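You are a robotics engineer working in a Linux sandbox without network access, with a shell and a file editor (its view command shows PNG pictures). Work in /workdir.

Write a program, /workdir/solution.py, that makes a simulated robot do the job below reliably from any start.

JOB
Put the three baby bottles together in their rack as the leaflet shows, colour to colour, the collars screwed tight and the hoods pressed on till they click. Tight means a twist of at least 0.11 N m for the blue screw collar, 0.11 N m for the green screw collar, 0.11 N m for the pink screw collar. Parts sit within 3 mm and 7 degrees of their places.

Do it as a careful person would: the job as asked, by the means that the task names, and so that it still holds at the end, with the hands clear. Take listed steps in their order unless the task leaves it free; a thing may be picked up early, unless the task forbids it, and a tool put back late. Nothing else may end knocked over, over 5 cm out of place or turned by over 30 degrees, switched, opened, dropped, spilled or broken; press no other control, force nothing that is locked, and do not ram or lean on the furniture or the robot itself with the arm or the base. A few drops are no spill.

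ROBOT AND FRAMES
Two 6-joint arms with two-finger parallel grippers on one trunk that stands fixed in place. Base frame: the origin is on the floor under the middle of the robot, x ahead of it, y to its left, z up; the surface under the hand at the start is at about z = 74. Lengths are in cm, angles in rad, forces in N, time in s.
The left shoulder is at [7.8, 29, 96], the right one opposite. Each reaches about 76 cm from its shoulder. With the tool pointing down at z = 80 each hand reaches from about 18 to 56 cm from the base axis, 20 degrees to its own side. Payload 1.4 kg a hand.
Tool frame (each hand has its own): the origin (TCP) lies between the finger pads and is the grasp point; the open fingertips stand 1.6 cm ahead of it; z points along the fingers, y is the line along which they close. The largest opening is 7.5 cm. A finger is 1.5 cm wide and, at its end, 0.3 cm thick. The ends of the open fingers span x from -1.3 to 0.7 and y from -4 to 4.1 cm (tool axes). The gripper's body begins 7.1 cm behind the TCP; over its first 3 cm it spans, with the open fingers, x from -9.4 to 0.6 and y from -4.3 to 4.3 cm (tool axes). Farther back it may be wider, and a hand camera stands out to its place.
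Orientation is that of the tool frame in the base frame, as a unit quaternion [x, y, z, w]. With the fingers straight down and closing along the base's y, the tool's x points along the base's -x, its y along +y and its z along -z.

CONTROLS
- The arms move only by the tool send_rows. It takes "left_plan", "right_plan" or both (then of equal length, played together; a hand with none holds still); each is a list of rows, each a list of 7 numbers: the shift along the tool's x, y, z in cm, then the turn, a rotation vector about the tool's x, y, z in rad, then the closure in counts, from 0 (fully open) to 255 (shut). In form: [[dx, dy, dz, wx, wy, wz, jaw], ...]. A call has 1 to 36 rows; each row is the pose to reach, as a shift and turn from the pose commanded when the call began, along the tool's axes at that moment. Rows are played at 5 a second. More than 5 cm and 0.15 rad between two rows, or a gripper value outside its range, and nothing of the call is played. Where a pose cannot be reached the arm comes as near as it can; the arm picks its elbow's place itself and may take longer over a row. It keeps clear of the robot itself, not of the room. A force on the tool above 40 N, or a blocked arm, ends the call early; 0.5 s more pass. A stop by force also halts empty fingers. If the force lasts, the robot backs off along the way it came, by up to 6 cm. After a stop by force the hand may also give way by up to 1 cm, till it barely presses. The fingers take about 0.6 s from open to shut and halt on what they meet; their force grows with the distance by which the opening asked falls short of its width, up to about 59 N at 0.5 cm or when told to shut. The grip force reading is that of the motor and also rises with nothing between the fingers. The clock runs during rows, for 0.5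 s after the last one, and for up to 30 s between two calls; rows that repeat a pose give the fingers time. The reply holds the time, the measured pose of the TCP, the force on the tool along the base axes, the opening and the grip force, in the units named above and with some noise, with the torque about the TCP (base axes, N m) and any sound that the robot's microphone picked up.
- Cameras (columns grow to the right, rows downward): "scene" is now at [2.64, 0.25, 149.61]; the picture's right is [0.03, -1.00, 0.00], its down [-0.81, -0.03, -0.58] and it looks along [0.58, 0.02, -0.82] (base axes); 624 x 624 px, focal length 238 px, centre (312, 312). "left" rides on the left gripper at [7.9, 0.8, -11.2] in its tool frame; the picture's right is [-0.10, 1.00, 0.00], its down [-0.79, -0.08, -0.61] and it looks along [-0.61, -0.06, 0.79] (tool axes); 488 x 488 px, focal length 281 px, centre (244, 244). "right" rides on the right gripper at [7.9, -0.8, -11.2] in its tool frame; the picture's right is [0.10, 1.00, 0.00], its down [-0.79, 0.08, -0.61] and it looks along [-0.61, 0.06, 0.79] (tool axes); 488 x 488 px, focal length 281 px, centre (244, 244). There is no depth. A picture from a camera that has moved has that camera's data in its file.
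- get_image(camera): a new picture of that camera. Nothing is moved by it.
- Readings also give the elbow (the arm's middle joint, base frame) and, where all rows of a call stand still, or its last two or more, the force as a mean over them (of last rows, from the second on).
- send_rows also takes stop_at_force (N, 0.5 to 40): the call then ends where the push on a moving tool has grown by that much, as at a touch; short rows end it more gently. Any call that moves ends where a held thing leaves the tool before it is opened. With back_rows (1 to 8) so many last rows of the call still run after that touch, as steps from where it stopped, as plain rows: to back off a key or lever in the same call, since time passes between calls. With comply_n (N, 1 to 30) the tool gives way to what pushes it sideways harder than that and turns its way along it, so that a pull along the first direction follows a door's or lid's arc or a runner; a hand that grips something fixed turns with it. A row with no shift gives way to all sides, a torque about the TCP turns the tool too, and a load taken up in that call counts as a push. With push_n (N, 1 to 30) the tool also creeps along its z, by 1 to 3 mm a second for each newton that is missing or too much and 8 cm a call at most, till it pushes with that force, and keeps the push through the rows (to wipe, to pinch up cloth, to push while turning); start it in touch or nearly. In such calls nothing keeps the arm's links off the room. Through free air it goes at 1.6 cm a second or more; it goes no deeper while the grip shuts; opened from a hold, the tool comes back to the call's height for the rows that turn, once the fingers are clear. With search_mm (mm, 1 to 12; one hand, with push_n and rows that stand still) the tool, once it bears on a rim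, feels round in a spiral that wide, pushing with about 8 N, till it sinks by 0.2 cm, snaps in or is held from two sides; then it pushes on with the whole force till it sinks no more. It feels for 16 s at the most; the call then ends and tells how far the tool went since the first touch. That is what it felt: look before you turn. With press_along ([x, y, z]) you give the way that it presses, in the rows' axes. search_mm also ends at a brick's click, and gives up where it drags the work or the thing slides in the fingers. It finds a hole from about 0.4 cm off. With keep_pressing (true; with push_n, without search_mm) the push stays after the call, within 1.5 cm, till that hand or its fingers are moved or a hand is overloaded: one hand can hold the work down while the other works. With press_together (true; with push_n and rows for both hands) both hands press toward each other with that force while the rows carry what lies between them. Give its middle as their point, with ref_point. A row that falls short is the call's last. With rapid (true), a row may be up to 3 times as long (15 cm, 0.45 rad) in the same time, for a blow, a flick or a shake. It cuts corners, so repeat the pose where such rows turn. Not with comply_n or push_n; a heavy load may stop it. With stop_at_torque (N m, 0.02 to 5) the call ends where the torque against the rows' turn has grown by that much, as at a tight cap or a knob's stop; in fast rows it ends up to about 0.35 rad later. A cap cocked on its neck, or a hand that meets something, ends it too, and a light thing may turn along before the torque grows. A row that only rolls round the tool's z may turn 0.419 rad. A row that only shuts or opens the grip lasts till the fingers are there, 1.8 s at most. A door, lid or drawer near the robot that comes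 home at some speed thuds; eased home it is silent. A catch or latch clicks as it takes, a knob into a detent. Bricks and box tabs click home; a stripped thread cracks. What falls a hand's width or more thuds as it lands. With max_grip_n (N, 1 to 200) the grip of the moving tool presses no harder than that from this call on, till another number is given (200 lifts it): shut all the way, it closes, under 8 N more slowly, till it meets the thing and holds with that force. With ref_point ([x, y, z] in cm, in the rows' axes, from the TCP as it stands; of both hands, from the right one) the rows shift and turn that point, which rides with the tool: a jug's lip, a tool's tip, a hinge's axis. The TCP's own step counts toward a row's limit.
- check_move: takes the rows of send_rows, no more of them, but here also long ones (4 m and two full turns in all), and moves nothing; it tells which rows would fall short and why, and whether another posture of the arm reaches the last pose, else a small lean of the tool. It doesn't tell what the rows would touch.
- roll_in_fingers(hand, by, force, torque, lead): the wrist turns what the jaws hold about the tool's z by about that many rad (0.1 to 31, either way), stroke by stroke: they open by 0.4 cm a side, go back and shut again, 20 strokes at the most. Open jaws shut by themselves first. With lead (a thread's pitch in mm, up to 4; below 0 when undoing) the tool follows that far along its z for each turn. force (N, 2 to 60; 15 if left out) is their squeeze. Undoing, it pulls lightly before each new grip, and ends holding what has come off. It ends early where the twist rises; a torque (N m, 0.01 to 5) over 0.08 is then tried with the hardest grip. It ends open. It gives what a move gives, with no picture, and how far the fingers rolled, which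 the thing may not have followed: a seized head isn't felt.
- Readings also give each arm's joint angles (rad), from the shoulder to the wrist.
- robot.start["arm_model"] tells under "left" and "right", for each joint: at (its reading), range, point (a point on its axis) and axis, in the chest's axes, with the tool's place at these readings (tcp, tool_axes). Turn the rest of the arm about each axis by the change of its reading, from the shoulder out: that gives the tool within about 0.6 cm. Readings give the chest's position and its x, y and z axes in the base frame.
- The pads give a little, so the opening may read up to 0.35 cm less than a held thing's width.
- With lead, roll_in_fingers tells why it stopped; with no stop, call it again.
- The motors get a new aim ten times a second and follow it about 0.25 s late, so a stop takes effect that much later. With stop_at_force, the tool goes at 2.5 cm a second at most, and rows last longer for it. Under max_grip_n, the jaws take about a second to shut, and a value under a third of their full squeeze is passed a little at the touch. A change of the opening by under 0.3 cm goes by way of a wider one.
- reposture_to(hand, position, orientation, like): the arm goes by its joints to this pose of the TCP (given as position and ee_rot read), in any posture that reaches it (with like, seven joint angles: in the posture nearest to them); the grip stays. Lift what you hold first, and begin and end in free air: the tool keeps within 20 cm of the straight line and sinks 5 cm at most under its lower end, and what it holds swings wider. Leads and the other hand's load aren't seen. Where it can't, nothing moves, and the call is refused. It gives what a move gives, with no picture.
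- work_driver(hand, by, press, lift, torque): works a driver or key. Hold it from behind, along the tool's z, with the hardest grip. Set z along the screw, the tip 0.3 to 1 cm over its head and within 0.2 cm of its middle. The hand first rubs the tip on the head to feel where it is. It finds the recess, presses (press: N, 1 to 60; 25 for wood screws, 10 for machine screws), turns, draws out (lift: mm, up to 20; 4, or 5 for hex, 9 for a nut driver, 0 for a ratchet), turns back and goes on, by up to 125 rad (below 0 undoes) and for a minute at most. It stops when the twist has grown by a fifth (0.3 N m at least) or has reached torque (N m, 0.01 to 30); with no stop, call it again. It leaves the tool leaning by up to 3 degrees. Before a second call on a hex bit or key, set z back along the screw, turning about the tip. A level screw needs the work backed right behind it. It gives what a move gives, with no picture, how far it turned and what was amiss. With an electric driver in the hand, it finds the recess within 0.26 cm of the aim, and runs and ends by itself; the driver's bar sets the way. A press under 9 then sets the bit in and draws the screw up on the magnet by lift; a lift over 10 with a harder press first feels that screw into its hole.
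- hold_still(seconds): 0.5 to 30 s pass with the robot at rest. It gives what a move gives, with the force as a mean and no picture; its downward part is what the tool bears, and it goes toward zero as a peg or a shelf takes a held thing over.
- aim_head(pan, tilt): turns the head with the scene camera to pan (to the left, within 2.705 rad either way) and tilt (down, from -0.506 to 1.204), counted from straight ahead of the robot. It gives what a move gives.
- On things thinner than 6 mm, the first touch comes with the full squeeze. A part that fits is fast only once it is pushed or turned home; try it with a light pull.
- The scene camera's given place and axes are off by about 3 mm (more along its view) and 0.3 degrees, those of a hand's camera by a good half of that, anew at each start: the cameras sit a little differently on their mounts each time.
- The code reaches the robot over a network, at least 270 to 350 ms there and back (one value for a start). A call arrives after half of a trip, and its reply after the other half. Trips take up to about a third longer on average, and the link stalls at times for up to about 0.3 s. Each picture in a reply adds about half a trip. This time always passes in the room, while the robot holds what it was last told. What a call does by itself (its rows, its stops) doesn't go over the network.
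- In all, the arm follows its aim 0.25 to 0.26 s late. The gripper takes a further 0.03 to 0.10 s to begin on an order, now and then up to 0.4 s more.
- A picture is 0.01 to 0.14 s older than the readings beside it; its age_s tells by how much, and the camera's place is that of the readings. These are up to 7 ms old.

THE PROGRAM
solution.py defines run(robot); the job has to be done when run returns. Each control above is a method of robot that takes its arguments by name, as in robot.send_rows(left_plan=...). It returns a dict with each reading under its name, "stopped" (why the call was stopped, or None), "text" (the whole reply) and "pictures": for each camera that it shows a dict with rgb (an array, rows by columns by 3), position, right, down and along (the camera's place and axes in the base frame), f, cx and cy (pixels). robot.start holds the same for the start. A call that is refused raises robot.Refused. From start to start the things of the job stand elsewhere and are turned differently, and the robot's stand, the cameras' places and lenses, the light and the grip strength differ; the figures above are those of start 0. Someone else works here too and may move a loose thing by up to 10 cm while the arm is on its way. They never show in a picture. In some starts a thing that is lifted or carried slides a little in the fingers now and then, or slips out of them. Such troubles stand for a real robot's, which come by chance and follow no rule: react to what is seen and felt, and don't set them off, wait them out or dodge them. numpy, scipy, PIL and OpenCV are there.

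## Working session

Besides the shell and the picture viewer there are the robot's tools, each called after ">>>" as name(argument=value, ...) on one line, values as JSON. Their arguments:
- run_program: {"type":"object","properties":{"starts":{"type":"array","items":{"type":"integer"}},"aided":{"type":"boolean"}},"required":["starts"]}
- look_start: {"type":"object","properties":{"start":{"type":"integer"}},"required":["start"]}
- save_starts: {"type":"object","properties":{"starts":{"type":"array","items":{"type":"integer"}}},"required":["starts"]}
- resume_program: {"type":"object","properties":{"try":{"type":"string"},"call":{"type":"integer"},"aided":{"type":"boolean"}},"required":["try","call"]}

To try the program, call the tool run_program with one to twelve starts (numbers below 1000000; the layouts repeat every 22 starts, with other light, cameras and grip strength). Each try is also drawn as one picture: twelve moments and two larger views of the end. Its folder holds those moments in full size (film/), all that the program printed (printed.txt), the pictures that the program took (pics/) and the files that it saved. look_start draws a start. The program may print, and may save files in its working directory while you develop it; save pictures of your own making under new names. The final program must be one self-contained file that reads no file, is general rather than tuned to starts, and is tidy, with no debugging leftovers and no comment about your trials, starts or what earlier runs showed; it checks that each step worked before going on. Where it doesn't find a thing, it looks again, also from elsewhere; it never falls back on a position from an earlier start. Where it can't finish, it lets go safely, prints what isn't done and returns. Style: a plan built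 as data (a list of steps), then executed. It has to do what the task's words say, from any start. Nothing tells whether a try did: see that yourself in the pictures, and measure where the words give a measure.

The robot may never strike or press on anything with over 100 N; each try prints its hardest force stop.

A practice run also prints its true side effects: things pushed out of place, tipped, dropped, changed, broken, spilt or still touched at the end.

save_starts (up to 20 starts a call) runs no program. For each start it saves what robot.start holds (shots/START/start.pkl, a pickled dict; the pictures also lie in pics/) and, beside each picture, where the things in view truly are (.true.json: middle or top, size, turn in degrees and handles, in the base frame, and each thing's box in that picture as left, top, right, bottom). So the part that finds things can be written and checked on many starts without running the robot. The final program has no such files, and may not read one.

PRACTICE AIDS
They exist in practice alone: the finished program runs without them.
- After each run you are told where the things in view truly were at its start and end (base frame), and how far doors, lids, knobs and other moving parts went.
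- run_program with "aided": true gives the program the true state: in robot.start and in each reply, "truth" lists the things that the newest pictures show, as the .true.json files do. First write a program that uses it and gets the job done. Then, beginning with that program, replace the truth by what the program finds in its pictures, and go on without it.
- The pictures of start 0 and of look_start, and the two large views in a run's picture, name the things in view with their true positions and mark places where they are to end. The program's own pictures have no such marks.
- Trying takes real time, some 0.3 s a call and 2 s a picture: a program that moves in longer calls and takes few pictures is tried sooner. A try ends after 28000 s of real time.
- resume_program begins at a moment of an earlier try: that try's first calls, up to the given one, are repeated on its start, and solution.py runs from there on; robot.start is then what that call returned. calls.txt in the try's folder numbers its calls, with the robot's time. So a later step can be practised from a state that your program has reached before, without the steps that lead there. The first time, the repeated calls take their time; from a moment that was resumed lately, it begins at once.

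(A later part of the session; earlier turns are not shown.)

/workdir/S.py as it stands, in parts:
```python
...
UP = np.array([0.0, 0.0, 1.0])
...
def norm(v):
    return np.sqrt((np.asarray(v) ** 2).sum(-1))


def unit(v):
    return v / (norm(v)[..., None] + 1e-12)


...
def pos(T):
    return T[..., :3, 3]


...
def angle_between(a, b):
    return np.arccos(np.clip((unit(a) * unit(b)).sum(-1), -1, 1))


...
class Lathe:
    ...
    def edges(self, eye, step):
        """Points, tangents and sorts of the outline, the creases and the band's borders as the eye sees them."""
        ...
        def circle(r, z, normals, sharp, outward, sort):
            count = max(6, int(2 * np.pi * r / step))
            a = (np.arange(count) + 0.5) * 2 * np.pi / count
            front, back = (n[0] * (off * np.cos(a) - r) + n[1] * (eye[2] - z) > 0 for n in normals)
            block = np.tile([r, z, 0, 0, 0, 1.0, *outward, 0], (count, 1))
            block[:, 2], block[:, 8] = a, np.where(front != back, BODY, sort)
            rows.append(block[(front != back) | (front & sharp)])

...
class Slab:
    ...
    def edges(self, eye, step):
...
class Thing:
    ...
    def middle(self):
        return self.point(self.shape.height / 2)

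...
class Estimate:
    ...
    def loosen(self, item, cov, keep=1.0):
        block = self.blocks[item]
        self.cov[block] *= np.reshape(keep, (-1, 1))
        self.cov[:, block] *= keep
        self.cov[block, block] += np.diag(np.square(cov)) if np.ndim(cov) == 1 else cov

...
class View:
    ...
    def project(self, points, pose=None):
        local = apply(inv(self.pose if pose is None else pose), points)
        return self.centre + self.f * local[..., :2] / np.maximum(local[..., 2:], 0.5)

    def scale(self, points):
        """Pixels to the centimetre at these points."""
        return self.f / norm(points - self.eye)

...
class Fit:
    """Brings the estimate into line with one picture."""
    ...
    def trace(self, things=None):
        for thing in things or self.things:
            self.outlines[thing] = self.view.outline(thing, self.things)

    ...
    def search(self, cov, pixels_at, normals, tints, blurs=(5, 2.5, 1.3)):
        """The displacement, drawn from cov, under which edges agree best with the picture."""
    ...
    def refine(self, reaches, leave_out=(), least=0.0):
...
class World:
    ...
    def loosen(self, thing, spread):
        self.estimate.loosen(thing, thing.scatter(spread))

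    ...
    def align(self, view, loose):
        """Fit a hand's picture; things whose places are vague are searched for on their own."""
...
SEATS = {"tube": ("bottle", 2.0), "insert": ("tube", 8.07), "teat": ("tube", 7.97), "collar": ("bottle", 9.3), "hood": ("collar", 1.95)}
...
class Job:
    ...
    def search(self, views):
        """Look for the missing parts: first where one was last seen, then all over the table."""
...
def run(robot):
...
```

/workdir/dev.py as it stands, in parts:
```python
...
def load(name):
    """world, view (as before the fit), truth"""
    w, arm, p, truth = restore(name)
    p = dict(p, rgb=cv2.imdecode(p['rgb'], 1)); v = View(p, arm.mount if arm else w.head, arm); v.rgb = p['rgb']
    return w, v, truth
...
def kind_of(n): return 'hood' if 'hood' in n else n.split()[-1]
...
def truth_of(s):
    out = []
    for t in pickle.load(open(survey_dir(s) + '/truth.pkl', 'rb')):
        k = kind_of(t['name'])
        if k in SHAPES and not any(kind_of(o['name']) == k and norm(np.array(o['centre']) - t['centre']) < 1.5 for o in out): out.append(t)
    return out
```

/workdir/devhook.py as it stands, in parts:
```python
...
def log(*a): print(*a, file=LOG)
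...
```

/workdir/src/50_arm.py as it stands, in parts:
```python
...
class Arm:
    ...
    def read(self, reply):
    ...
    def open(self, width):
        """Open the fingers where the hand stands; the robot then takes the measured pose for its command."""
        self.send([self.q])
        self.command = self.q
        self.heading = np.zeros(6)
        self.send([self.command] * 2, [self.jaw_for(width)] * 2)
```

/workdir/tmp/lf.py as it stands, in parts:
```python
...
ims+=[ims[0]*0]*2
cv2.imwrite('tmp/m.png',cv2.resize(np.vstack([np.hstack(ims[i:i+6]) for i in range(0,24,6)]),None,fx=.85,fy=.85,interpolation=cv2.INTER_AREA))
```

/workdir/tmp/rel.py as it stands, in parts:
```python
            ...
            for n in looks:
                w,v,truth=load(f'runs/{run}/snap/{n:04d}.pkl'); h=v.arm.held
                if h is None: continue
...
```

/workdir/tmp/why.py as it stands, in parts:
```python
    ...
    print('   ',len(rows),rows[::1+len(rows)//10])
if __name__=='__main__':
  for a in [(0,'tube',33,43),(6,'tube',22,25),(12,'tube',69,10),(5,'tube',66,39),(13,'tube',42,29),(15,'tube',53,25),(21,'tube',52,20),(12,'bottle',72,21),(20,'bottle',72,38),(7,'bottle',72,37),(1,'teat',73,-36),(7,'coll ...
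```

```bash
cd /workdir && cat > tmp/seg.sh <<'E'
#!/bin/bash
# seg.sh run from to : compact log between call numbers
awk -v a=$2 -v b=$3 '{ if (match($0,/#[0-9]+/)) n=substr($0,RSTART+1,RLENGTH-1)+0; if (n>=a && n<=b) print }' runs/$1/log.txt | sed -E 's/ F \[[^]]*\] T \[[^]]*\]//; s/ dw \[[^]]*\]//; s/ t=[0-9.]+//; s/  +/ /g; s/\[ /[/g; s/ \]/]/g' | cut -c1-${4:-200}
E
chmod +x tmp/seg.sh; tmp/seg.sh 025_start8 355 372; echo; tmp/seg.sh 025_start0 339 356; echo;  tmp/seg.sh 025_start4 566 595
```

```text
 #355 LOOK q=0.78 n=352 l dp [-0.05 -0.06 0.21] tube:[-0.12 -0.05 0.03]/1d s0.79n71 ERR [0.18 -0.03 0.01] t1/0
 sits True tube [-0.01 -0.06 0.03] t1.4
STEP seat insert blue #355 cpu=77
PICK insert [42.04 21.27 74.82] t2 left lean 12 w2.22 d0 final True fall 0.00 rest [51.11 17.32 84.87] t0
 #356 l 19r at [41.13 21.18 78.85] miss [-0.41 0.03 -0.4] dq [0 12 -1 9 3 3] w 4.04
 #357 LOOK q=0.65 n=550 l dp [-0.18 0.04 -0.05] insert:[-0.01 0. -0.01]/2d s0.73n52 ERR [-0.18 0.24 -0.09] t2/0
 seek insert r2 -> 0.78 [42.02 21.24 74.81] t2
 #358 l 3r at [41.84 21.21 77.84] miss [0.22 0.14 -0.09] dq [4 10 -12 5 -1 7] w 4.04
 #359 LOOK q=0.65 n=511 l dp [0.03 0.17 0.02] insert:[0.05 -0.02 -0.02]/0d s0.93n59 ERR [-0.13 0.22 -0.11] t2/0
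 #360 l 5r at [42.03 21.08 76.79] miss [0.22 -0.02 0.08] dq [1 -1 -2 -5 0 -2] w 4.04
 #361 l 3r at [41.7 21.19 76.63] miss [-0.12 0.1 -0.07] dq [1 -1 6 -4 0 7] w 4.04
 #362 l 3r at [41.78 21.14 76.63] miss [-0.03 0.03 -0.01] dq [1 0 1 0 1 3] w 4.04
 #363 closed 2.21 16.2
 #364 l 5r at [41.77 21.13 80.38] miss [-0.19 0.1 -0.25] dq [1 4 5 -2 0 5] w 2.21
 #365 LOOK q=0.62 n=498 l dp [-0.05 -0.03 -0.] insert:[-0.2 -0.15 0.25]/9d s0.58n57 ERR [0.01 0.21 -0.17] t11/1
SET_IN insert [42.01 21.21 78.33] t11 left lean 4 w2.31 d0 final True fall 0.00 rest [51.11 17.32 84.87] t0
 #366 l 13r at [51.29 17.39 90.81] miss [0.22 -0.01 -0.37] dq [0 23 -26 12 -3 -2] w 2.21
 #367 LOOK q=0.76 n=560 l dp [0.28 -0.19 0.08] insert:[0.14 0.05 -0.24]/1d s0.54n57 ERR [-0.02 0.1 -0.04] t2/11
 #368 l 5r at [51.15 17.55 88.68] miss [0.08 -0.03 -0.12] dq [0 9 -10 4 0 9] w 2.21
 #369 LOOK q=0.70 n=573 l dp [-0.07 -0.02 -0.05] insert:[0.05 -0.01 -0.05]/4d s0.60n57 ERR [-0.01 -0.02 0.04] t4/11
 #370 l 3r at [51.12 17.81 88.73] miss [0.01 0.07 -0.06] dq [1 2 -1 1 -3 0] w 2.21
 #371 l 3r at [51.11 17.76 88.75] miss [0. 0.02 0.] dq [0 0 0 0 -2 1] w 2.21
 #372 LOOK q=0.74 n=566 l dp [-0. 0.03 0.03] insert:[0.02 -0. -0.09]/1d s0.79n56 ERR [-0.09 0.03 0.1] t2/13

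 #339 LOOK q=0.71 n=1087 l dp [0.02 -0.1 -0.15] insert:[0.11 0.13 0.02]/0d s0.94n49 ERR [-0.16 -0.04 -0.06] t0/0
 sits True insert [0.12 0.13 0.02] t0.2
STEP seat insert green #339 cpu=67
PICK insert [53.5 26.32 75.66] t4 left lean 24 w2.22 d0 final True fall 0.00 rest [51.11 -2.04 84.86] t0
 #340 l 12r at [52.38 25.43 80.06] miss [-0.28 -0.11 0.] dq [-3 -3 3 8 0 4] w 4.03
 #341 LOOK q=0.81 n=384 l dp [0.17 -0.3 0.28] insert:[-0.07 -0.07 0.]/2d s0.92n53 ERR [-0.36 0.17 -0.03] t2/0
 seek insert r2 -> 0.50 [53.44 26.27 75.67] t2
 #342 l 4r at [52.96 25.8 78.79] miss [0.1 -0.01 0.11] dq [0 -2 0 -3 2 5] w 4.03
 #343 LOOK q=0.74 n=407 l dp [0.07 -0.05 -0.01] insert:[-0.01 -0.02 0.02]/0d s0.93n61 ERR [-0.37 0.16 -0.01] t2/0
 #344 l 5r at [53.28 25.92 77.65] miss [0.23 -0.06 0.12] dq [0 3 -11 6 1 -3] w 4.03
 #345 l 3r at [53.25 25.94 77.69] miss [0.18 -0.03 0.17] dq [0 -1 -4 0 0 1] w 4.03
 #346 l 3r at [53.23 25.94 77.69] miss [0.19 -0.03 0.14] dq [0 1 -7 3 1 0] w 4.03
 #347 closed 2.22 17.0
 #348 l 5r at [53.18 25.99 81.21] miss [-0.01 0.04 -0.45] dq [0 11 -1 -5 -2 0] w 2.22
 #349 LOOK q=0.79 n=291 l dp [-0.03 0. -0.23] insert:[0.19 -0.1 -0.2]/5d s0.80n66 ERR [-0.45 0.15 0.08] t4/1
SET_IN insert [53.25 26.15 79.08] t4 left lean 29 w2.32 d0 final True fall 0.00 rest [51.11 -2.04 84.86] t0
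 #350 l 13r at [50.33 -1.93 90.69] miss [-0.53 -0.06 -0.28] dq [-9 10 -13 28 -15 -27] w 2.22
 #351 LOOK q=0.60 n=914 l dp [0.44 -0.19 0.4] insert:[-1.52 -0.06 -0.19]/22d s0.65n62 ERR [-0.24 -0.06 -0.38] t22/5
 plan insert cost inf legs 0 sites 2
SET_DOWN insert [51.56 -2.66 90.12] t22 left lean 7 w2.32 d0 final False fall 0.05 rest [39.28 10.18 74.] t0
 #352 l 9r at [38.57 10.9 79.69] miss [-0.53 0.14 -0.72] dq [-3 11 17 -12 1 -14] w 2.22
 #353 LOOK q=0.68 n=291 l dp [0.17 0.35 -0.01] insert:[1.18 -0.06 0.42]/18d s0.97n67 ERR [-0.44 -0.03 -0.17] t25/27
SET_IN insert [38.16 11.67 77.43] t25 left lean 25 w2.32 d0 final True fall 0.00 rest [51.11 -2.04 84.86] t0
 #354 l 9r at [50.65 -1.07 90.67] miss [-0.13 0.59 -0.39] dq [9 -5 21 2 6 7] w 2.22
 #355 LOOK q=0.77 n=1156 l dp [0.12 0.23 -0.22] insert:[-0.39 0.06 -0.22]/0d s0.94n67 ERR [-0.18 -0.2 -0.01] t2/2
SET_IN insert [51.12 -1.5 88.79] t2 left lean 25 w2.32 d0 final True fall 0.00 rest [51.11 -2.03 84.86] t0
 #356 l 3r at [50.61 -1.46 90.62] miss [0.12 0.11 -0.07] dq [5 -4 10 -10 8 9] w 2.22

 #566 l 4r at [46.49 2.73 91.15] miss [-0.02 0.04 -0.14] dq [1 -6 17 -13 2 1] w 2.17
TROUBLE seat insert green the insert does not go into its seat
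attempt:1879 < seat:1658 < set_in:1756
STEP free_hands #566 cpu=112
 #567 closed 2.17 17.0
 #568 LOOK q=0.82 n=1202 l dp [0.04 -0.04 0.2] insert:[-0.26 -0.08 0.08]/20d s0.73n51 ERR [0.25 -0.23 -0.08] t20/2
SET_DOWN insert [46.55 2.47 90.02] t20 left lean -5 w2.27 d0 final False fall 0.05 rest [48.49 25.55 74.8] t0
 #569 l 10r at [48.73 26.04 80.69] miss [-0.22 0.42 -0.48] dq [7 13 0 4 -7 -3] w 2.17
 #570 LOOK q=0.69 n=447 l dp [0.11 0.18 0.21] insert:[0.15 0.05 -0.3]/2d s0.81n52 ERR [0.04 -0.04 0.35] t1/20
 #571 l 8r at [49.33 25.7 77.37] miss [0.19 0.14 0.49] dq [3 -12 -1 2 -4 -4] w 2.17
 #574 l 3r at [49.37 25.94 79.77] miss [0.1 0.07 0.07] dq [2 -7 8 -9 0 0] w 4.08
STEP seat insert green #574 cpu=115
PICK insert [48.49 25.55 75.65] t0 left lean 12 w2.22 d0 final True fall 0.00 rest [46.52 2.54 84.88] t0
 #575 l 4r at [47.87 25.51 79.97] miss [-0.14 -0.1 -0.11] dq [-3 3 -1 5 0 -1] w 4.08
 #576 LOOK q=0.75 n=560 l dp [-0.04 0.07 -0.07] insert:[0.06 0.27 -0.02]/1d s0.91n53 ERR [0.24 -0.08 -0.07] t1/0
 seek insert r2 -> 0.70 [48.22 25.91 75.8] t12
PICK insert [48.22 25.91 75.8] t12 left lean 12 w2.22 d0 final True fall 0.00 rest [46.52 2.54 84.88] t0
 #577 l 4r at [47.04 25.86 79.75] miss [-0.09 0.08 -0.27] dq [1 10 -5 7 0 0] w 4.08
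 #578 LOOK q=0.69 n=491 l dp [0.01 -0.02 0.01] insert:[0.16 -0.04 0.05]/9d s0.80n51 ERR [-0.05 -0.01 0.11] t20/0
 seek insert r2 -> 0.69 [48.25 25.89 75.81] t20
 #579 l 4r at [46.87 25.9 78.33] miss [-0.18 0.02 -0.36] dq [0 9 2 -2 0 -4] w 4.08
 #580 LOOK q=0.67 n=496 l dp [-0. -0.2 0.04] insert:[-0.11 -0.02 -0.02]/1d s0.58n57 ERR [-0.18 -0.03 0.08] t22/0
 #581 l 4r at [47.24 25.69 77.44] miss [0.04 -0.2 -0.05] dq [-8 4 -4 2 -9 -7] w 4.08
 #582 l 3r at [47.25 25.7 77.46] miss [-0.01 -0.17 0.02] dq [-4 0 0 1 0 -1] w 4.08
 #583 l 3r at [47.25 25.72 77.47] miss [-0.02 -0.15 0.01] dq [-4 0 0 0 0 0] w 4.08
 #584 closed 2.2 15.9
 #585 l 5r at [47.3 25.71 81.39] miss [0.04 -0.02 -0.07] dq [0 2 1 -6 3 2] w 2.2
 #586 LOOK q=0.66 n=436 l dp [0.01 0. -0.01] insert:[-0.07 -0.2 0.2]/3d s0.55n60 ERR [0.02 -0.07 -0.04] t25/2
SET_IN insert [48.32 25.63 79.56] t25 left lean 9 w2.30 d0 final True fall 0.00 rest [46.52 2.54 84.88] t0
 #587 l 9r at [46.14 2.48 90.67] miss [-0.22 -0.18 -0.53] dq [-7 7 9 -5 -3 0] w 2.2
 #588 LOOK q=0.78 n=1183 l dp [-0.12 -0.05 0.12] insert:[-0.17 -0.04 0.1]/7d s0.67n58 ERR [0.14 -0.24 0.08] t7/25
SET_IN insert [46.24 2.36 88.58] t7 left lean 2 w2.30 d0 final True fall 0.00 rest [46.52 2.54 84.88] t0
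 #589 l 12r at [46.39 2.49 91.13] miss [-0.01 -0.12 -0.16] dq [-2 5 -2 -3 -1 8] w 2.2
 #590 LOOK q=0.84 n=825 l dp [-0.04 -0.44 -0.08] insert:[-0.1 -0.09 0.24]/1d s0.63n57 ERR [0.34 -0.29 -0.13] t2/31
 #591 l 4r at [46.34 2.47 89.2] miss [-0.01 -0.08 -0.18] dq [-3 8 -8 5 -2 -6] w 2.2
 #592 LOOK q=0.81 n=827 l dp [-0.08 -0.03 0.01] insert:[0.01 -0.01 0.05]/0d s0.56n57 ERR [0.34 -0.31 -0.23] t1/32
 #593 l 3r at [46.27 2.53 89.25] miss [-0.07 -0.01 -0.19] dq [-1 3 2 -1 -2 -1] w 2.2
 #594 l 3r at [46.36 2.5 89.32] miss [0.03 -0.02 -0.11] dq [0 4 -3 1 1 -5] w 2.2
 #595 LOOK q=0.83 n=838 l dp [0.02 -0.05 -0.04] insert:[-0.09 0.04 0.01]/0d s0.62n56 ERR [0.36 -0.25 -0.27] t1/32
```

```bash
cd /workdir && tmp/seg.sh 025_start4 668 700; echo; tmp/seg.sh 025_start4 731 744
```

```text
 #668 LOOK q=0.84 n=1167 l dp [-0.06 -0.21 0.04] teat:[-0.05 -0.04 -0.09]/0d s0.85n111 ERR [0.29 -0.17 -0.06] t0/0
 sits True teat [-0.04 -0.05 -0.09] t0.3
STEP seat teat green #668 cpu=127
PICK teat [56.68 4.98 76.3] t0 left lean 24 w3.14 d0 final True fall 0.00 rest [46.52 2.54 84.78] t0
 #669 l 8r at [55.51 6.1 81.69] miss [-0.39 -0.16 -0.2] dq [-4 2 2 8 3 -3] w 4.99
 #670 LOOK q=0.70 n=747 l dp [0.12 0.06 0.04] teat:[-0.05 -0.03 -0.]/2d s0.95n124 ERR [0.32 -0.18 -0.] t1/0
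 seek teat r2 -> 0.71 [56.62 5.02 76.3] t1
 #671 l 7r at [56.55 5.31 77.86] miss [0.23 -0.22 0.33] dq [-2 7 -28 17 0 1] w 4.99
 #672 LOOK q=0.80 n=649 l dp [0.04 0.13 0.05] teat:[-0.02 -0.02 0.]/0d s0.90n147 ERR [0.29 -0.21 -0.] t1/0
 #673 l 6r at [56.74 5.08 76.73] miss [0.32 -0.18 0.37] dq [-1 -3 -6 -6 0 0] w 4.99
 #674 l 3r at [56.28 5.29 76.27] miss [-0.13 0.04 -0.1] dq [0 2 -1 5 1 -1] w 4.99
 #675 l 3r at [56.26 5.3 76.26] miss [-0.16 0.07 -0.04] dq [0 -1 3 5 0 -3] w 4.99
 #676 !! stopped in row 1 (left hand): the held thing left the tool; the commanded pose is now the measured one stopped in row 1 (left hand): the held thing left the tool; the commanded pose is now th
TROUBLE seat teat green the left arm was stopped: stopped in row 1 (left hand): the held thing left the tool; the commanded pose is now the measured one
attempt:1879 < seat:1655 < pick:1688 < close:1039 < send:949
STEP free_hands #676 cpu=128
 #679 l 6r at [56.51 5.21 81.57] miss [-0.1 0. 0.05] dq [-1 -1 -2 7 0 1] w 4.23
STEP seat teat green #679 cpu=128
PICK teat [56.59 4.99 76.3] t1 left lean 24 w3.14 d0 final True fall 0.00 rest [46.52 2.54 84.78] t0
 #681 l 2r at [55.63 6.47 81.74] miss [-0.27 0.09 -0.14] dq [0 -4 13 -1 0 -6] w 4.96
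 #682 LOOK q=0.76 n=730 l dp [-0.04 -0.16 -0.2] teat:[0.19 0.02 0.01]/1d s0.98n121 ERR [0.29 -0.21 0.01] t1/0
 seek teat r2 -> 0.73 [56.79 4.99 76.31] t1
 #683 l 7r at [56.97 5.26 78.26] miss [0.44 -0.25 0.7] dq [-2 -8 -9 -5 -3 0] w 4.96
 #684 LOOK q=0.65 n=588 l dp [0.18 0.11 0.03] teat:[-0.06 -0.17 -0.02]/1d s0.88n147 ERR [0.22 -0.37 -0.01] t1/0
 #685 l 7r at [56.65 5.21 76.13] miss [0.07 0.09 -0.22] dq [2 -1 12 -14 0 7] w 4.96
 #686 l 3r at [56.62 5.14 76.58] miss [0.04 0.02 0.22] dq [1 -2 -5 6 2 0] w 4.96
 #687 l 3r at [56.68 5.08 76.49] miss [0.12 -0.06 0.13] dq [-1 4 -14 9 -2 1] w 4.96
 #688 closed 3.02 16.5
 #689 l 5r at [56.34 5.25 80.02] miss [-0.32 0.21 -0.46] dq [1 -5 27 -11 -2 0] w 3.02
 #690 LOOK q=0.58 n=663 l dp [0.04 0.08 -0.08] teat:[-0.05 -0.08 0.05]/0d s0.85n150 ERR [0.37 -0.4 0.03] t0/1
SET_IN teat [56.37 5. 79.73] t0 left lean 25 w3.12 d0 final True fall 0.00 rest [46.52 2.54 84.78] t0
 #691 l 9r at [46.29 2.74 91.77] miss [-0.07 -0.06 0.12] dq [-3 -1 -3 5 -2 1] w 3.02
 #692 LOOK q=0.77 n=1115 l dp [-0.02 0.12 0.03] teat:[-0.14 0.01 0.08]/2d s0.91n146 ERR [0.37 -0.26 -0.03] t2/0
 #693 l 5r at [46.26 2.84 89.55] miss [0.1 -0.12 0.01] dq [-2 8 -13 8 -3 -1] w 3.02
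 #694 LOOK q=0.78 n=1143 l dp [-0.06 -0.13 -0.06] teat:[0.09 -0.02 0.04]/0d s0.89n149 ERR [0.4 -0.21 -0.09] t0/1
 #695 l 3r at [46.1 2.91 89.45] miss [-0.13 -0.03 -0.18] dq [-2 -1 8 -6 1 0] w 3.02
 #696 l 3r at [46.29 2.88 89.53] miss [0.07 -0.04 -0.09] dq [0 3 -1 -3 1 2] w 3.02
 #697 l 3r at [46.2 2.94 89.64] miss [-0.02 0.01 0.03] dq [0 -1 0 1 0 0] w 3.02
 #698 LOOK q=0.75 n=1165 l dp [-0.01 -0.04 0.04] teat:[0.04 0.03 0.01]/0d s0.87n151 ERR [0.37 -0.26 -0.12] t0/2
 #699 l 8r at [46.66 2.73 88.07] miss [0.43 -0.17 0.62] dq [1 -6 -11 -4 -3 3] w 3.02
 #700 LOOK q=0.68 n=1111 l dp [0.01 -0.05 0.13] teat:[-0.05 -0. 0.]/0d s0.90n143 ERR [0.4 -0.21 -0.16] t2/3
 sits False teat [0.48 -0.25 0.79] t1.6 0.0

 #731 l 6r at [48.04 23.94 82.73] miss [0.06 -0.1 0.13] dq [-2 -5 5 -8 1 -2] w 4.99
STEP seat teat pink #731 cpu=136
PICK teat [54.6 -16.27 77.1] t1 right lean 12 w3.14 d0 final True fall 0.00 rest [46.61 -6.76 84.78] t0
 #732 l 11r at [26.9 31.38 114.5] miss [-0.34 -0.15 0.34] dq [-10 -16 -3 3 -8 -8] w 4.99
 #733 r 13r at [54.67 -16.16 83.53] miss [0.78 0.16 0.69] dq [-2 30 -85 45 -3 2] w 4.98
 #734 LOOK q=0.74 n=468 r dp [-0.16 0.04 0.07] teat:[-0.05 0.01 0.01]/0d s0.85n116 ERR [0.43 -0.36 0.02] t0/0
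 seek teat r2 -> 0.64 [54.53 -16.26 77.12] t0
 #735 r 8r at [55.14 -16.05 79.35] miss [0.89 0.23 0.91] dq [0 21 -79 43 2 1] w 4.98
 #736 LOOK q=0.87 n=457 r dp [0.06 -0.04 0.07] teat:[0.02 -0. 0.03]/1d s0.94n145 ERR [0.45 -0.39 0.05] t1/0
 #737 r 7r at [55.44 -16.15 78.32] miss [1.05 0.15 1.04] dq [-3 11 -65 29 0 3] w 4.98
 #738 r 3r at [56.07 -15.85 78.78] miss [1.69 0.47 1.48] dq [-1 5 -71 10 -4 0] w 4.98
 #739 r 3r at [55.87 -15.92 78.86] miss [1.5 0.41 1.53] dq [0 4 -73 21 1 2] w 4.98
 #740 closed 0.0 16.7
 #743 r 5r at [53.54 -16.41 82.09] miss [-0.28 -0.01 -0.79] dq [1 36 -35 35 0 2] w 4.21
TROUBLE seat teat pink the fingers missed the teat
attempt:1879 < seat:1655 < pick:1692
STEP free_hands #743 cpu=138
 #744 r 6r at [53.59 -16.45 87.03] miss [0.05 -0.04 -0.06] dq [-1 27 -47 37 0 -3] w 4.21
STEP seat teat pink #744 cpu=138
PICK teat [54.55 -16.29 77.15] t1 right lean 12 w3.14 d0 final True fall 0.00 rest [46.61 -6.76 84.78] t0
```

```bash
cd /workdir && cat > tmp/crops.py <<'E'
from dev import *
def crop(run,n,kind,half=None,sc=None,fit=True,size=300):
    w,v,truth=load(f'runs/{run}/snap/{n:04d}.pkl')
    th=v.arm.held or min([t for t in w.things if t.kind==kind],key=lambda t:norm(t.middle()-pos(v.tool)))
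    f=w.align(v,[th]) if fit else Fit(v,w.things,w.estimate)
    c=v.project(th.middle()[None])[0]; half=half or 1.6*th.shape.reach*v.scale(th.middle()); sc=size/2/half
    M=np.array([[sc,0,size/2-sc*c[0]],[0,sc,size/2-sc*c[1]]])
    im=cv2.warpAffine(v.rgb[...,::-1].copy(),M,(size,size),flags=cv2.INTER_CUBIC); raw=im.copy()
    for t in f.things:
        P=f.edges(t)[0]
        for a,b in (v.project(P)*sc+M[:,2] if len(P) else []): cv2.circle(im,(int(round(a)),int(round(b))),1,(255,255,0) if t is th else (0,0,255),-1)
    cv2.putText(raw,f'{run[4:]} {n}',(3,14),0,.5,(0,255,255))
    return np.vstack([raw,im])
if __name__=='__main__':
    ims=[crop(a.split(':')[0],int(a.split(':')[1]),sys.argv[1]) for a in sys.argv[2:]]
    rows=[np.hstack(ims[i:i+5]+[0*ims[0]]*(5-len(ims[i:i+5]))) for i in range(0,len(ims),5)]
    cv2.imwrite('tmp/m.png',np.vstack(rows))
E
python3 tmp/crops.py insert 025_start8:359 025_start8:365 025_start8:372 025_start8:413 025_start8:416 025_start4:578 025_start4:586 025_start4:595 025_start0:351 025_start0:365
```

```text
(no output)
```

View /workdir/tmp/m.png

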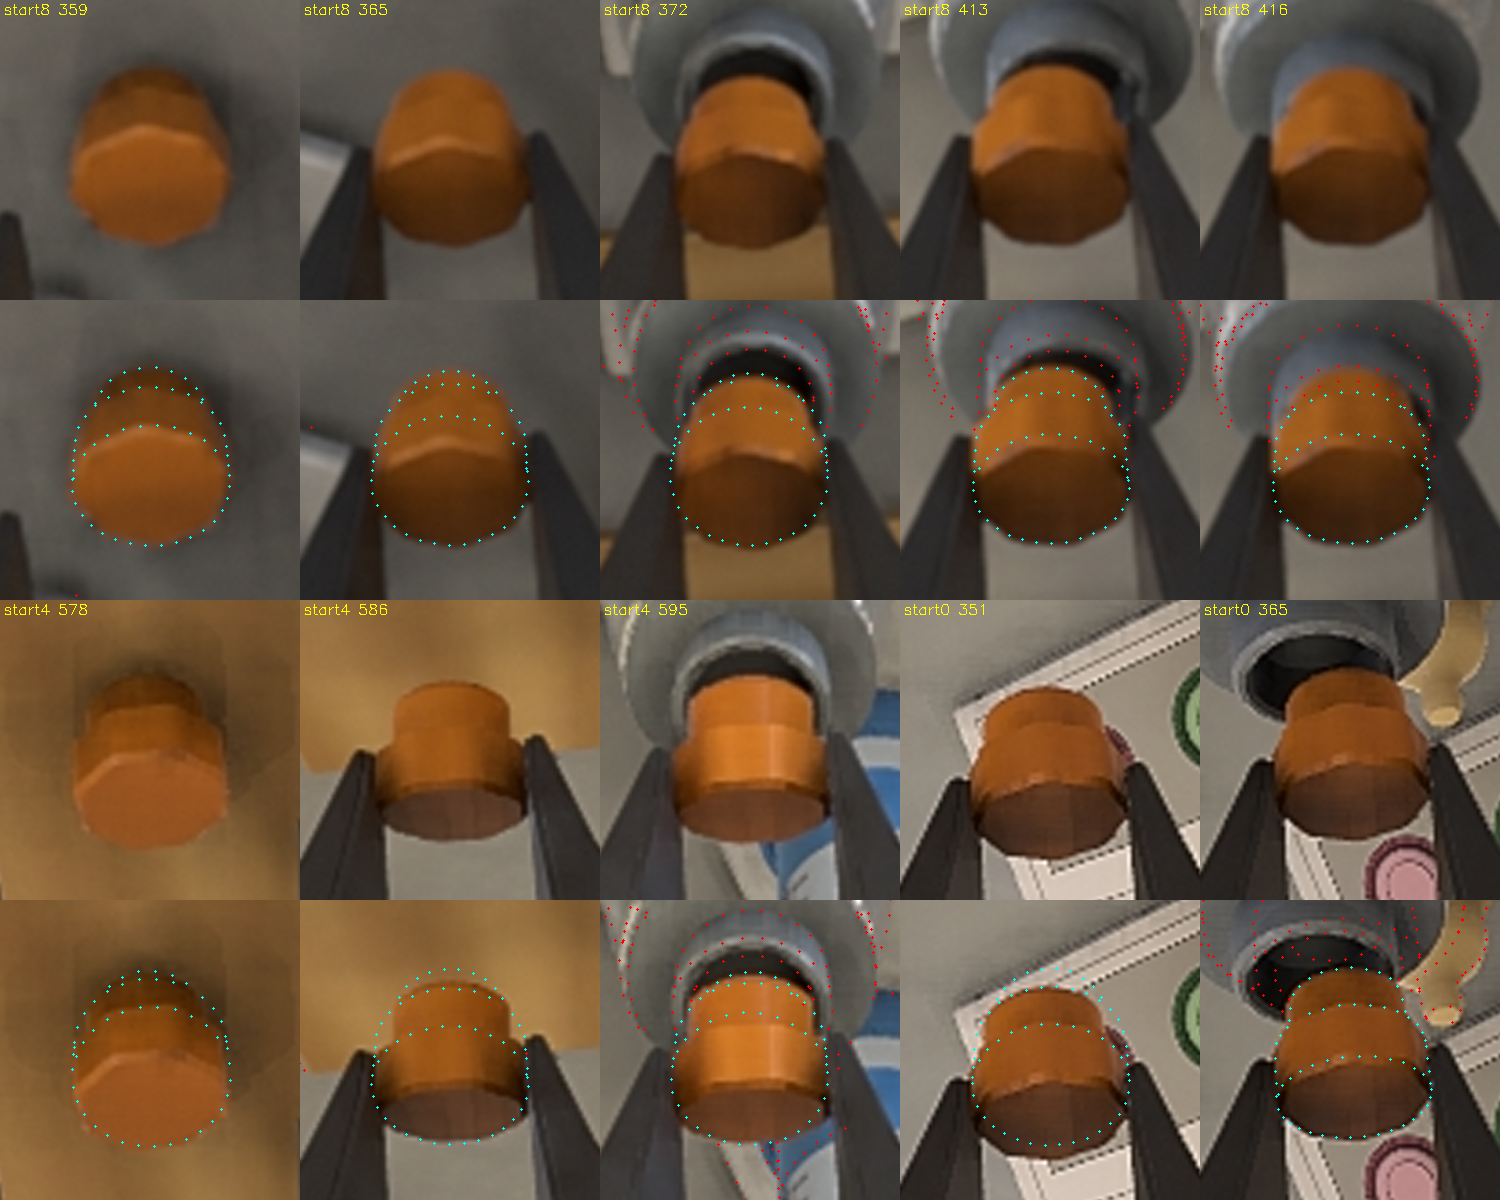

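```bash
cd /workdir && python3 - <<'E'
from dev import *
from collections import defaultdict
d=defaultdict(list)
for s in range(22):
    for t in truth_of(s):
        k=kind_of(t['name'])
        if k=='tube': d[k].append(t['tilt'])
        elif t['tilt']: d[k].append((s,t['tilt']))
for k in d: print(k,sorted(d[k]))
E
cat > tmp/depth.py <<'E'
from dev import *
import re, S
from collections import defaultdict
def near(truth, thing):
    c=[t for t in truth if kind_of(t['name'])==thing.kind and norm(thing.middle()-t['centre'])<2.5]
    return c[0] if c else None
def cases(runs):
    for run in runs:
        L=open(f'runs/{run}/log.txt').read().split('\n'); on=False
        for i,l in enumerate(L):
            if l.startswith('SET_IN'): on=True; got=[]
            elif l.startswith(('PICK','STEP','SET_DOWN')): on=False
            elif on and 'LOOK' in l:
                m=re.search(r'ERR .*\] t(\d+)/(\d+)',l)
                if m and int(m[1])<=3 and int(m[2])<=3: got.append(int(l.split()[0][1:]))
            elif on and 'sits' in l:
                on=False
                for n in got[-3:-1]: yield run,n
def evaluate(runs,kinds=None,show=False):
    R=defaultdict(list)
    for run,n in cases(runs):
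        w,v,truth=load(f'runs/{run}/snap/{n:04d}.pkl'); h=v.arm.held
        if h is None or (kinds and h.kind not in kinds): continue
        w.loosen(h,[0.5,0.1,0.5,0.005,0.005,0.005]); w.estimate.loosen(v.arm,np.r_[np.zeros(21),[.3]*3,[.005]*3])
        kind={'hood':'bottle'}.get(h.kind,SEATS.get(h.kind,(None,))[0])
        u=min([t for t in w.things if t.kind==kind and t.seated],key=lambda t:norm((t.middle()-h.middle())[:2])) if kind else None
        if u: w.loosen(u,[.2,.2,0,0,0,0])
        fit=Fit(v,w.things,w.estimate); fit.refine((3,3)); fit.trace(); fit.refine((2,2,2),least=.3)
        th,tu=near(truth,h),u and near(truth,u)
        if not th or (u and not tu): continue
        eh=h.middle()-th['centre']; eu=(u.middle()-tu['centre'])*[1,1,0] if u else eh*[1,1,0]
        ray=unit(h.middle()-v.eye); fw=unit(ray*[1,1,0]); B=np.array([fw,np.cross(UP,fw),UP])
        R[h.kind,run].append(np.r_[B@(eh-eu),fit.support[h]])
        if show: print(run,n,h.kind,R[h.kind,run][-1],f'view{np.degrees(angle_between(-ray,UP)):.0f}')
    for k in sorted(R): print(k,len(R[k]),'mean',np.mean(R[k],0),'sd',np.std(R[k],0))
    A=np.vstack([np.array(r) for k,r in R.items() if k[0]!='bottle']); print('rms',np.sqrt((A**2).mean(0)))
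if __name__=='__main__': evaluate(['025_start0','025_start4','025_start8'],sys.argv[1:] or None)
E
time python3 tmp/depth.py
```

```text
tube [70, 72, 72, 72, 72, 72, 72, 72, 78, 78, 78, 78, 78, 78, 78, 78, 78, 78, 78, 78, 78, 78, 78, 78, 78, 78, 78, 78, 78, 78, 78, 78, 78, 78, 78, 78, 78, 78, 78, 78, 78, 78, 78, 78, 78, 78, 78, 79, 79, 81, 83, 84, 84, 84, 84, 84, 84, 84, 84, 84, 84, 84, 84, 84, 84, 87]
teat [(3, 16), (4, 13), (5, 13), (5, 14), (12, 15), (13, 12), (13, 20), (18, 12), (20, 14)]
collar [(3, 10), (7, 15), (8, 12), (11, 14), (14, 10), (18, 13)]
hood [(5, 12), (8, 13), (13, 10), (15, 17), (16, 10), (16, 17)]
bottle [(7, 90), (11, 90), (12, 90), (15, 90), (17, 90), (20, 90)]
insert [(7, 180), (11, 180)]
('bottle', '025_start0') 7 mean [ 0.    0.   -0.19  0.58] sd [0.   0.   0.22 0.08]
('bottle', '025_start4') 10 mean [0.   0.   0.07 0.6 ] sd [0.   0.   0.25 0.11]
('bottle', '025_start8') 12 mean [ 0.    0.   -0.03  0.57] sd [0.   0.   0.33 0.1 ]
('collar', '025_start0') 9 mean [-0.33 -0.07  0.07  0.81] sd [0.23 0.13 0.08 0.05]
('collar', '025_start4') 4 mean [-0.12 -0.04 -0.03  0.8 ] sd [0.03 0.04 0.05 0.1 ]
('collar', '025_start8') 6 mean [-0.02 -0.12  0.04  0.75] sd [0.22 0.21 0.11 0.16]
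('hood', '025_start0') 4 mean [-0.18  0.06  0.04  0.9 ] sd [0.38 0.06 0.09 0.09]
('hood', '025_start4') 2 mean [-0.3  -0.11  0.12  0.94] sd [0.01 0.12 0.11 0.01]
('hood', '025_start8') 3 mean [-0.11  0.05  0.07  0.99] sd [0.04 0.19 0.12 0.01]
('insert', '025_start0') 6 mean [-0.08 -0.   -0.02  0.86] sd [0.21 0.24 0.12 0.15]
('insert', '025_start4') 4 mean [ 0.09 -0.02 -0.09  0.78] sd [0.15 0.03 0.14 0.14]
('insert', '025_start8') 10 mean [ 0.15  0.07 -0.19  0.82] sd [0.14 0.09 0.19 0.07]
('teat', '025_start0') 8 mean [ 0.08 -0.06 -0.02  0.82] sd [0.11 0.15 0.07 0.04]
('teat', '025_start4') 12 mean [ 0.08  0.07 -0.01  0.84] sd [0.09 0.08 0.11 0.08]
('teat', '025_start8') 5 mean [-0.03  0.04  0.09  0.81] sd [0.12 0.09 0.12 0.12]
('tube', '025_start0') 6 mean [ 0.22 -0.06  0.47  0.96] sd [0.22 0.09 0.19 0.01]
('tube', '025_start4') 12 mean [0.13 0.02 0.06 0.83] sd [0.19 0.12 0.16 0.07]
('tube', '025_start8') 6 mean [0.18 0.05 0.11 0.81] sd [0.21 0.12 0.33 0.06]
rms [0.24 0.14 0.21 0.84]
real	0m19.471s
user	0m38.235s
sys	0m0.160s
```

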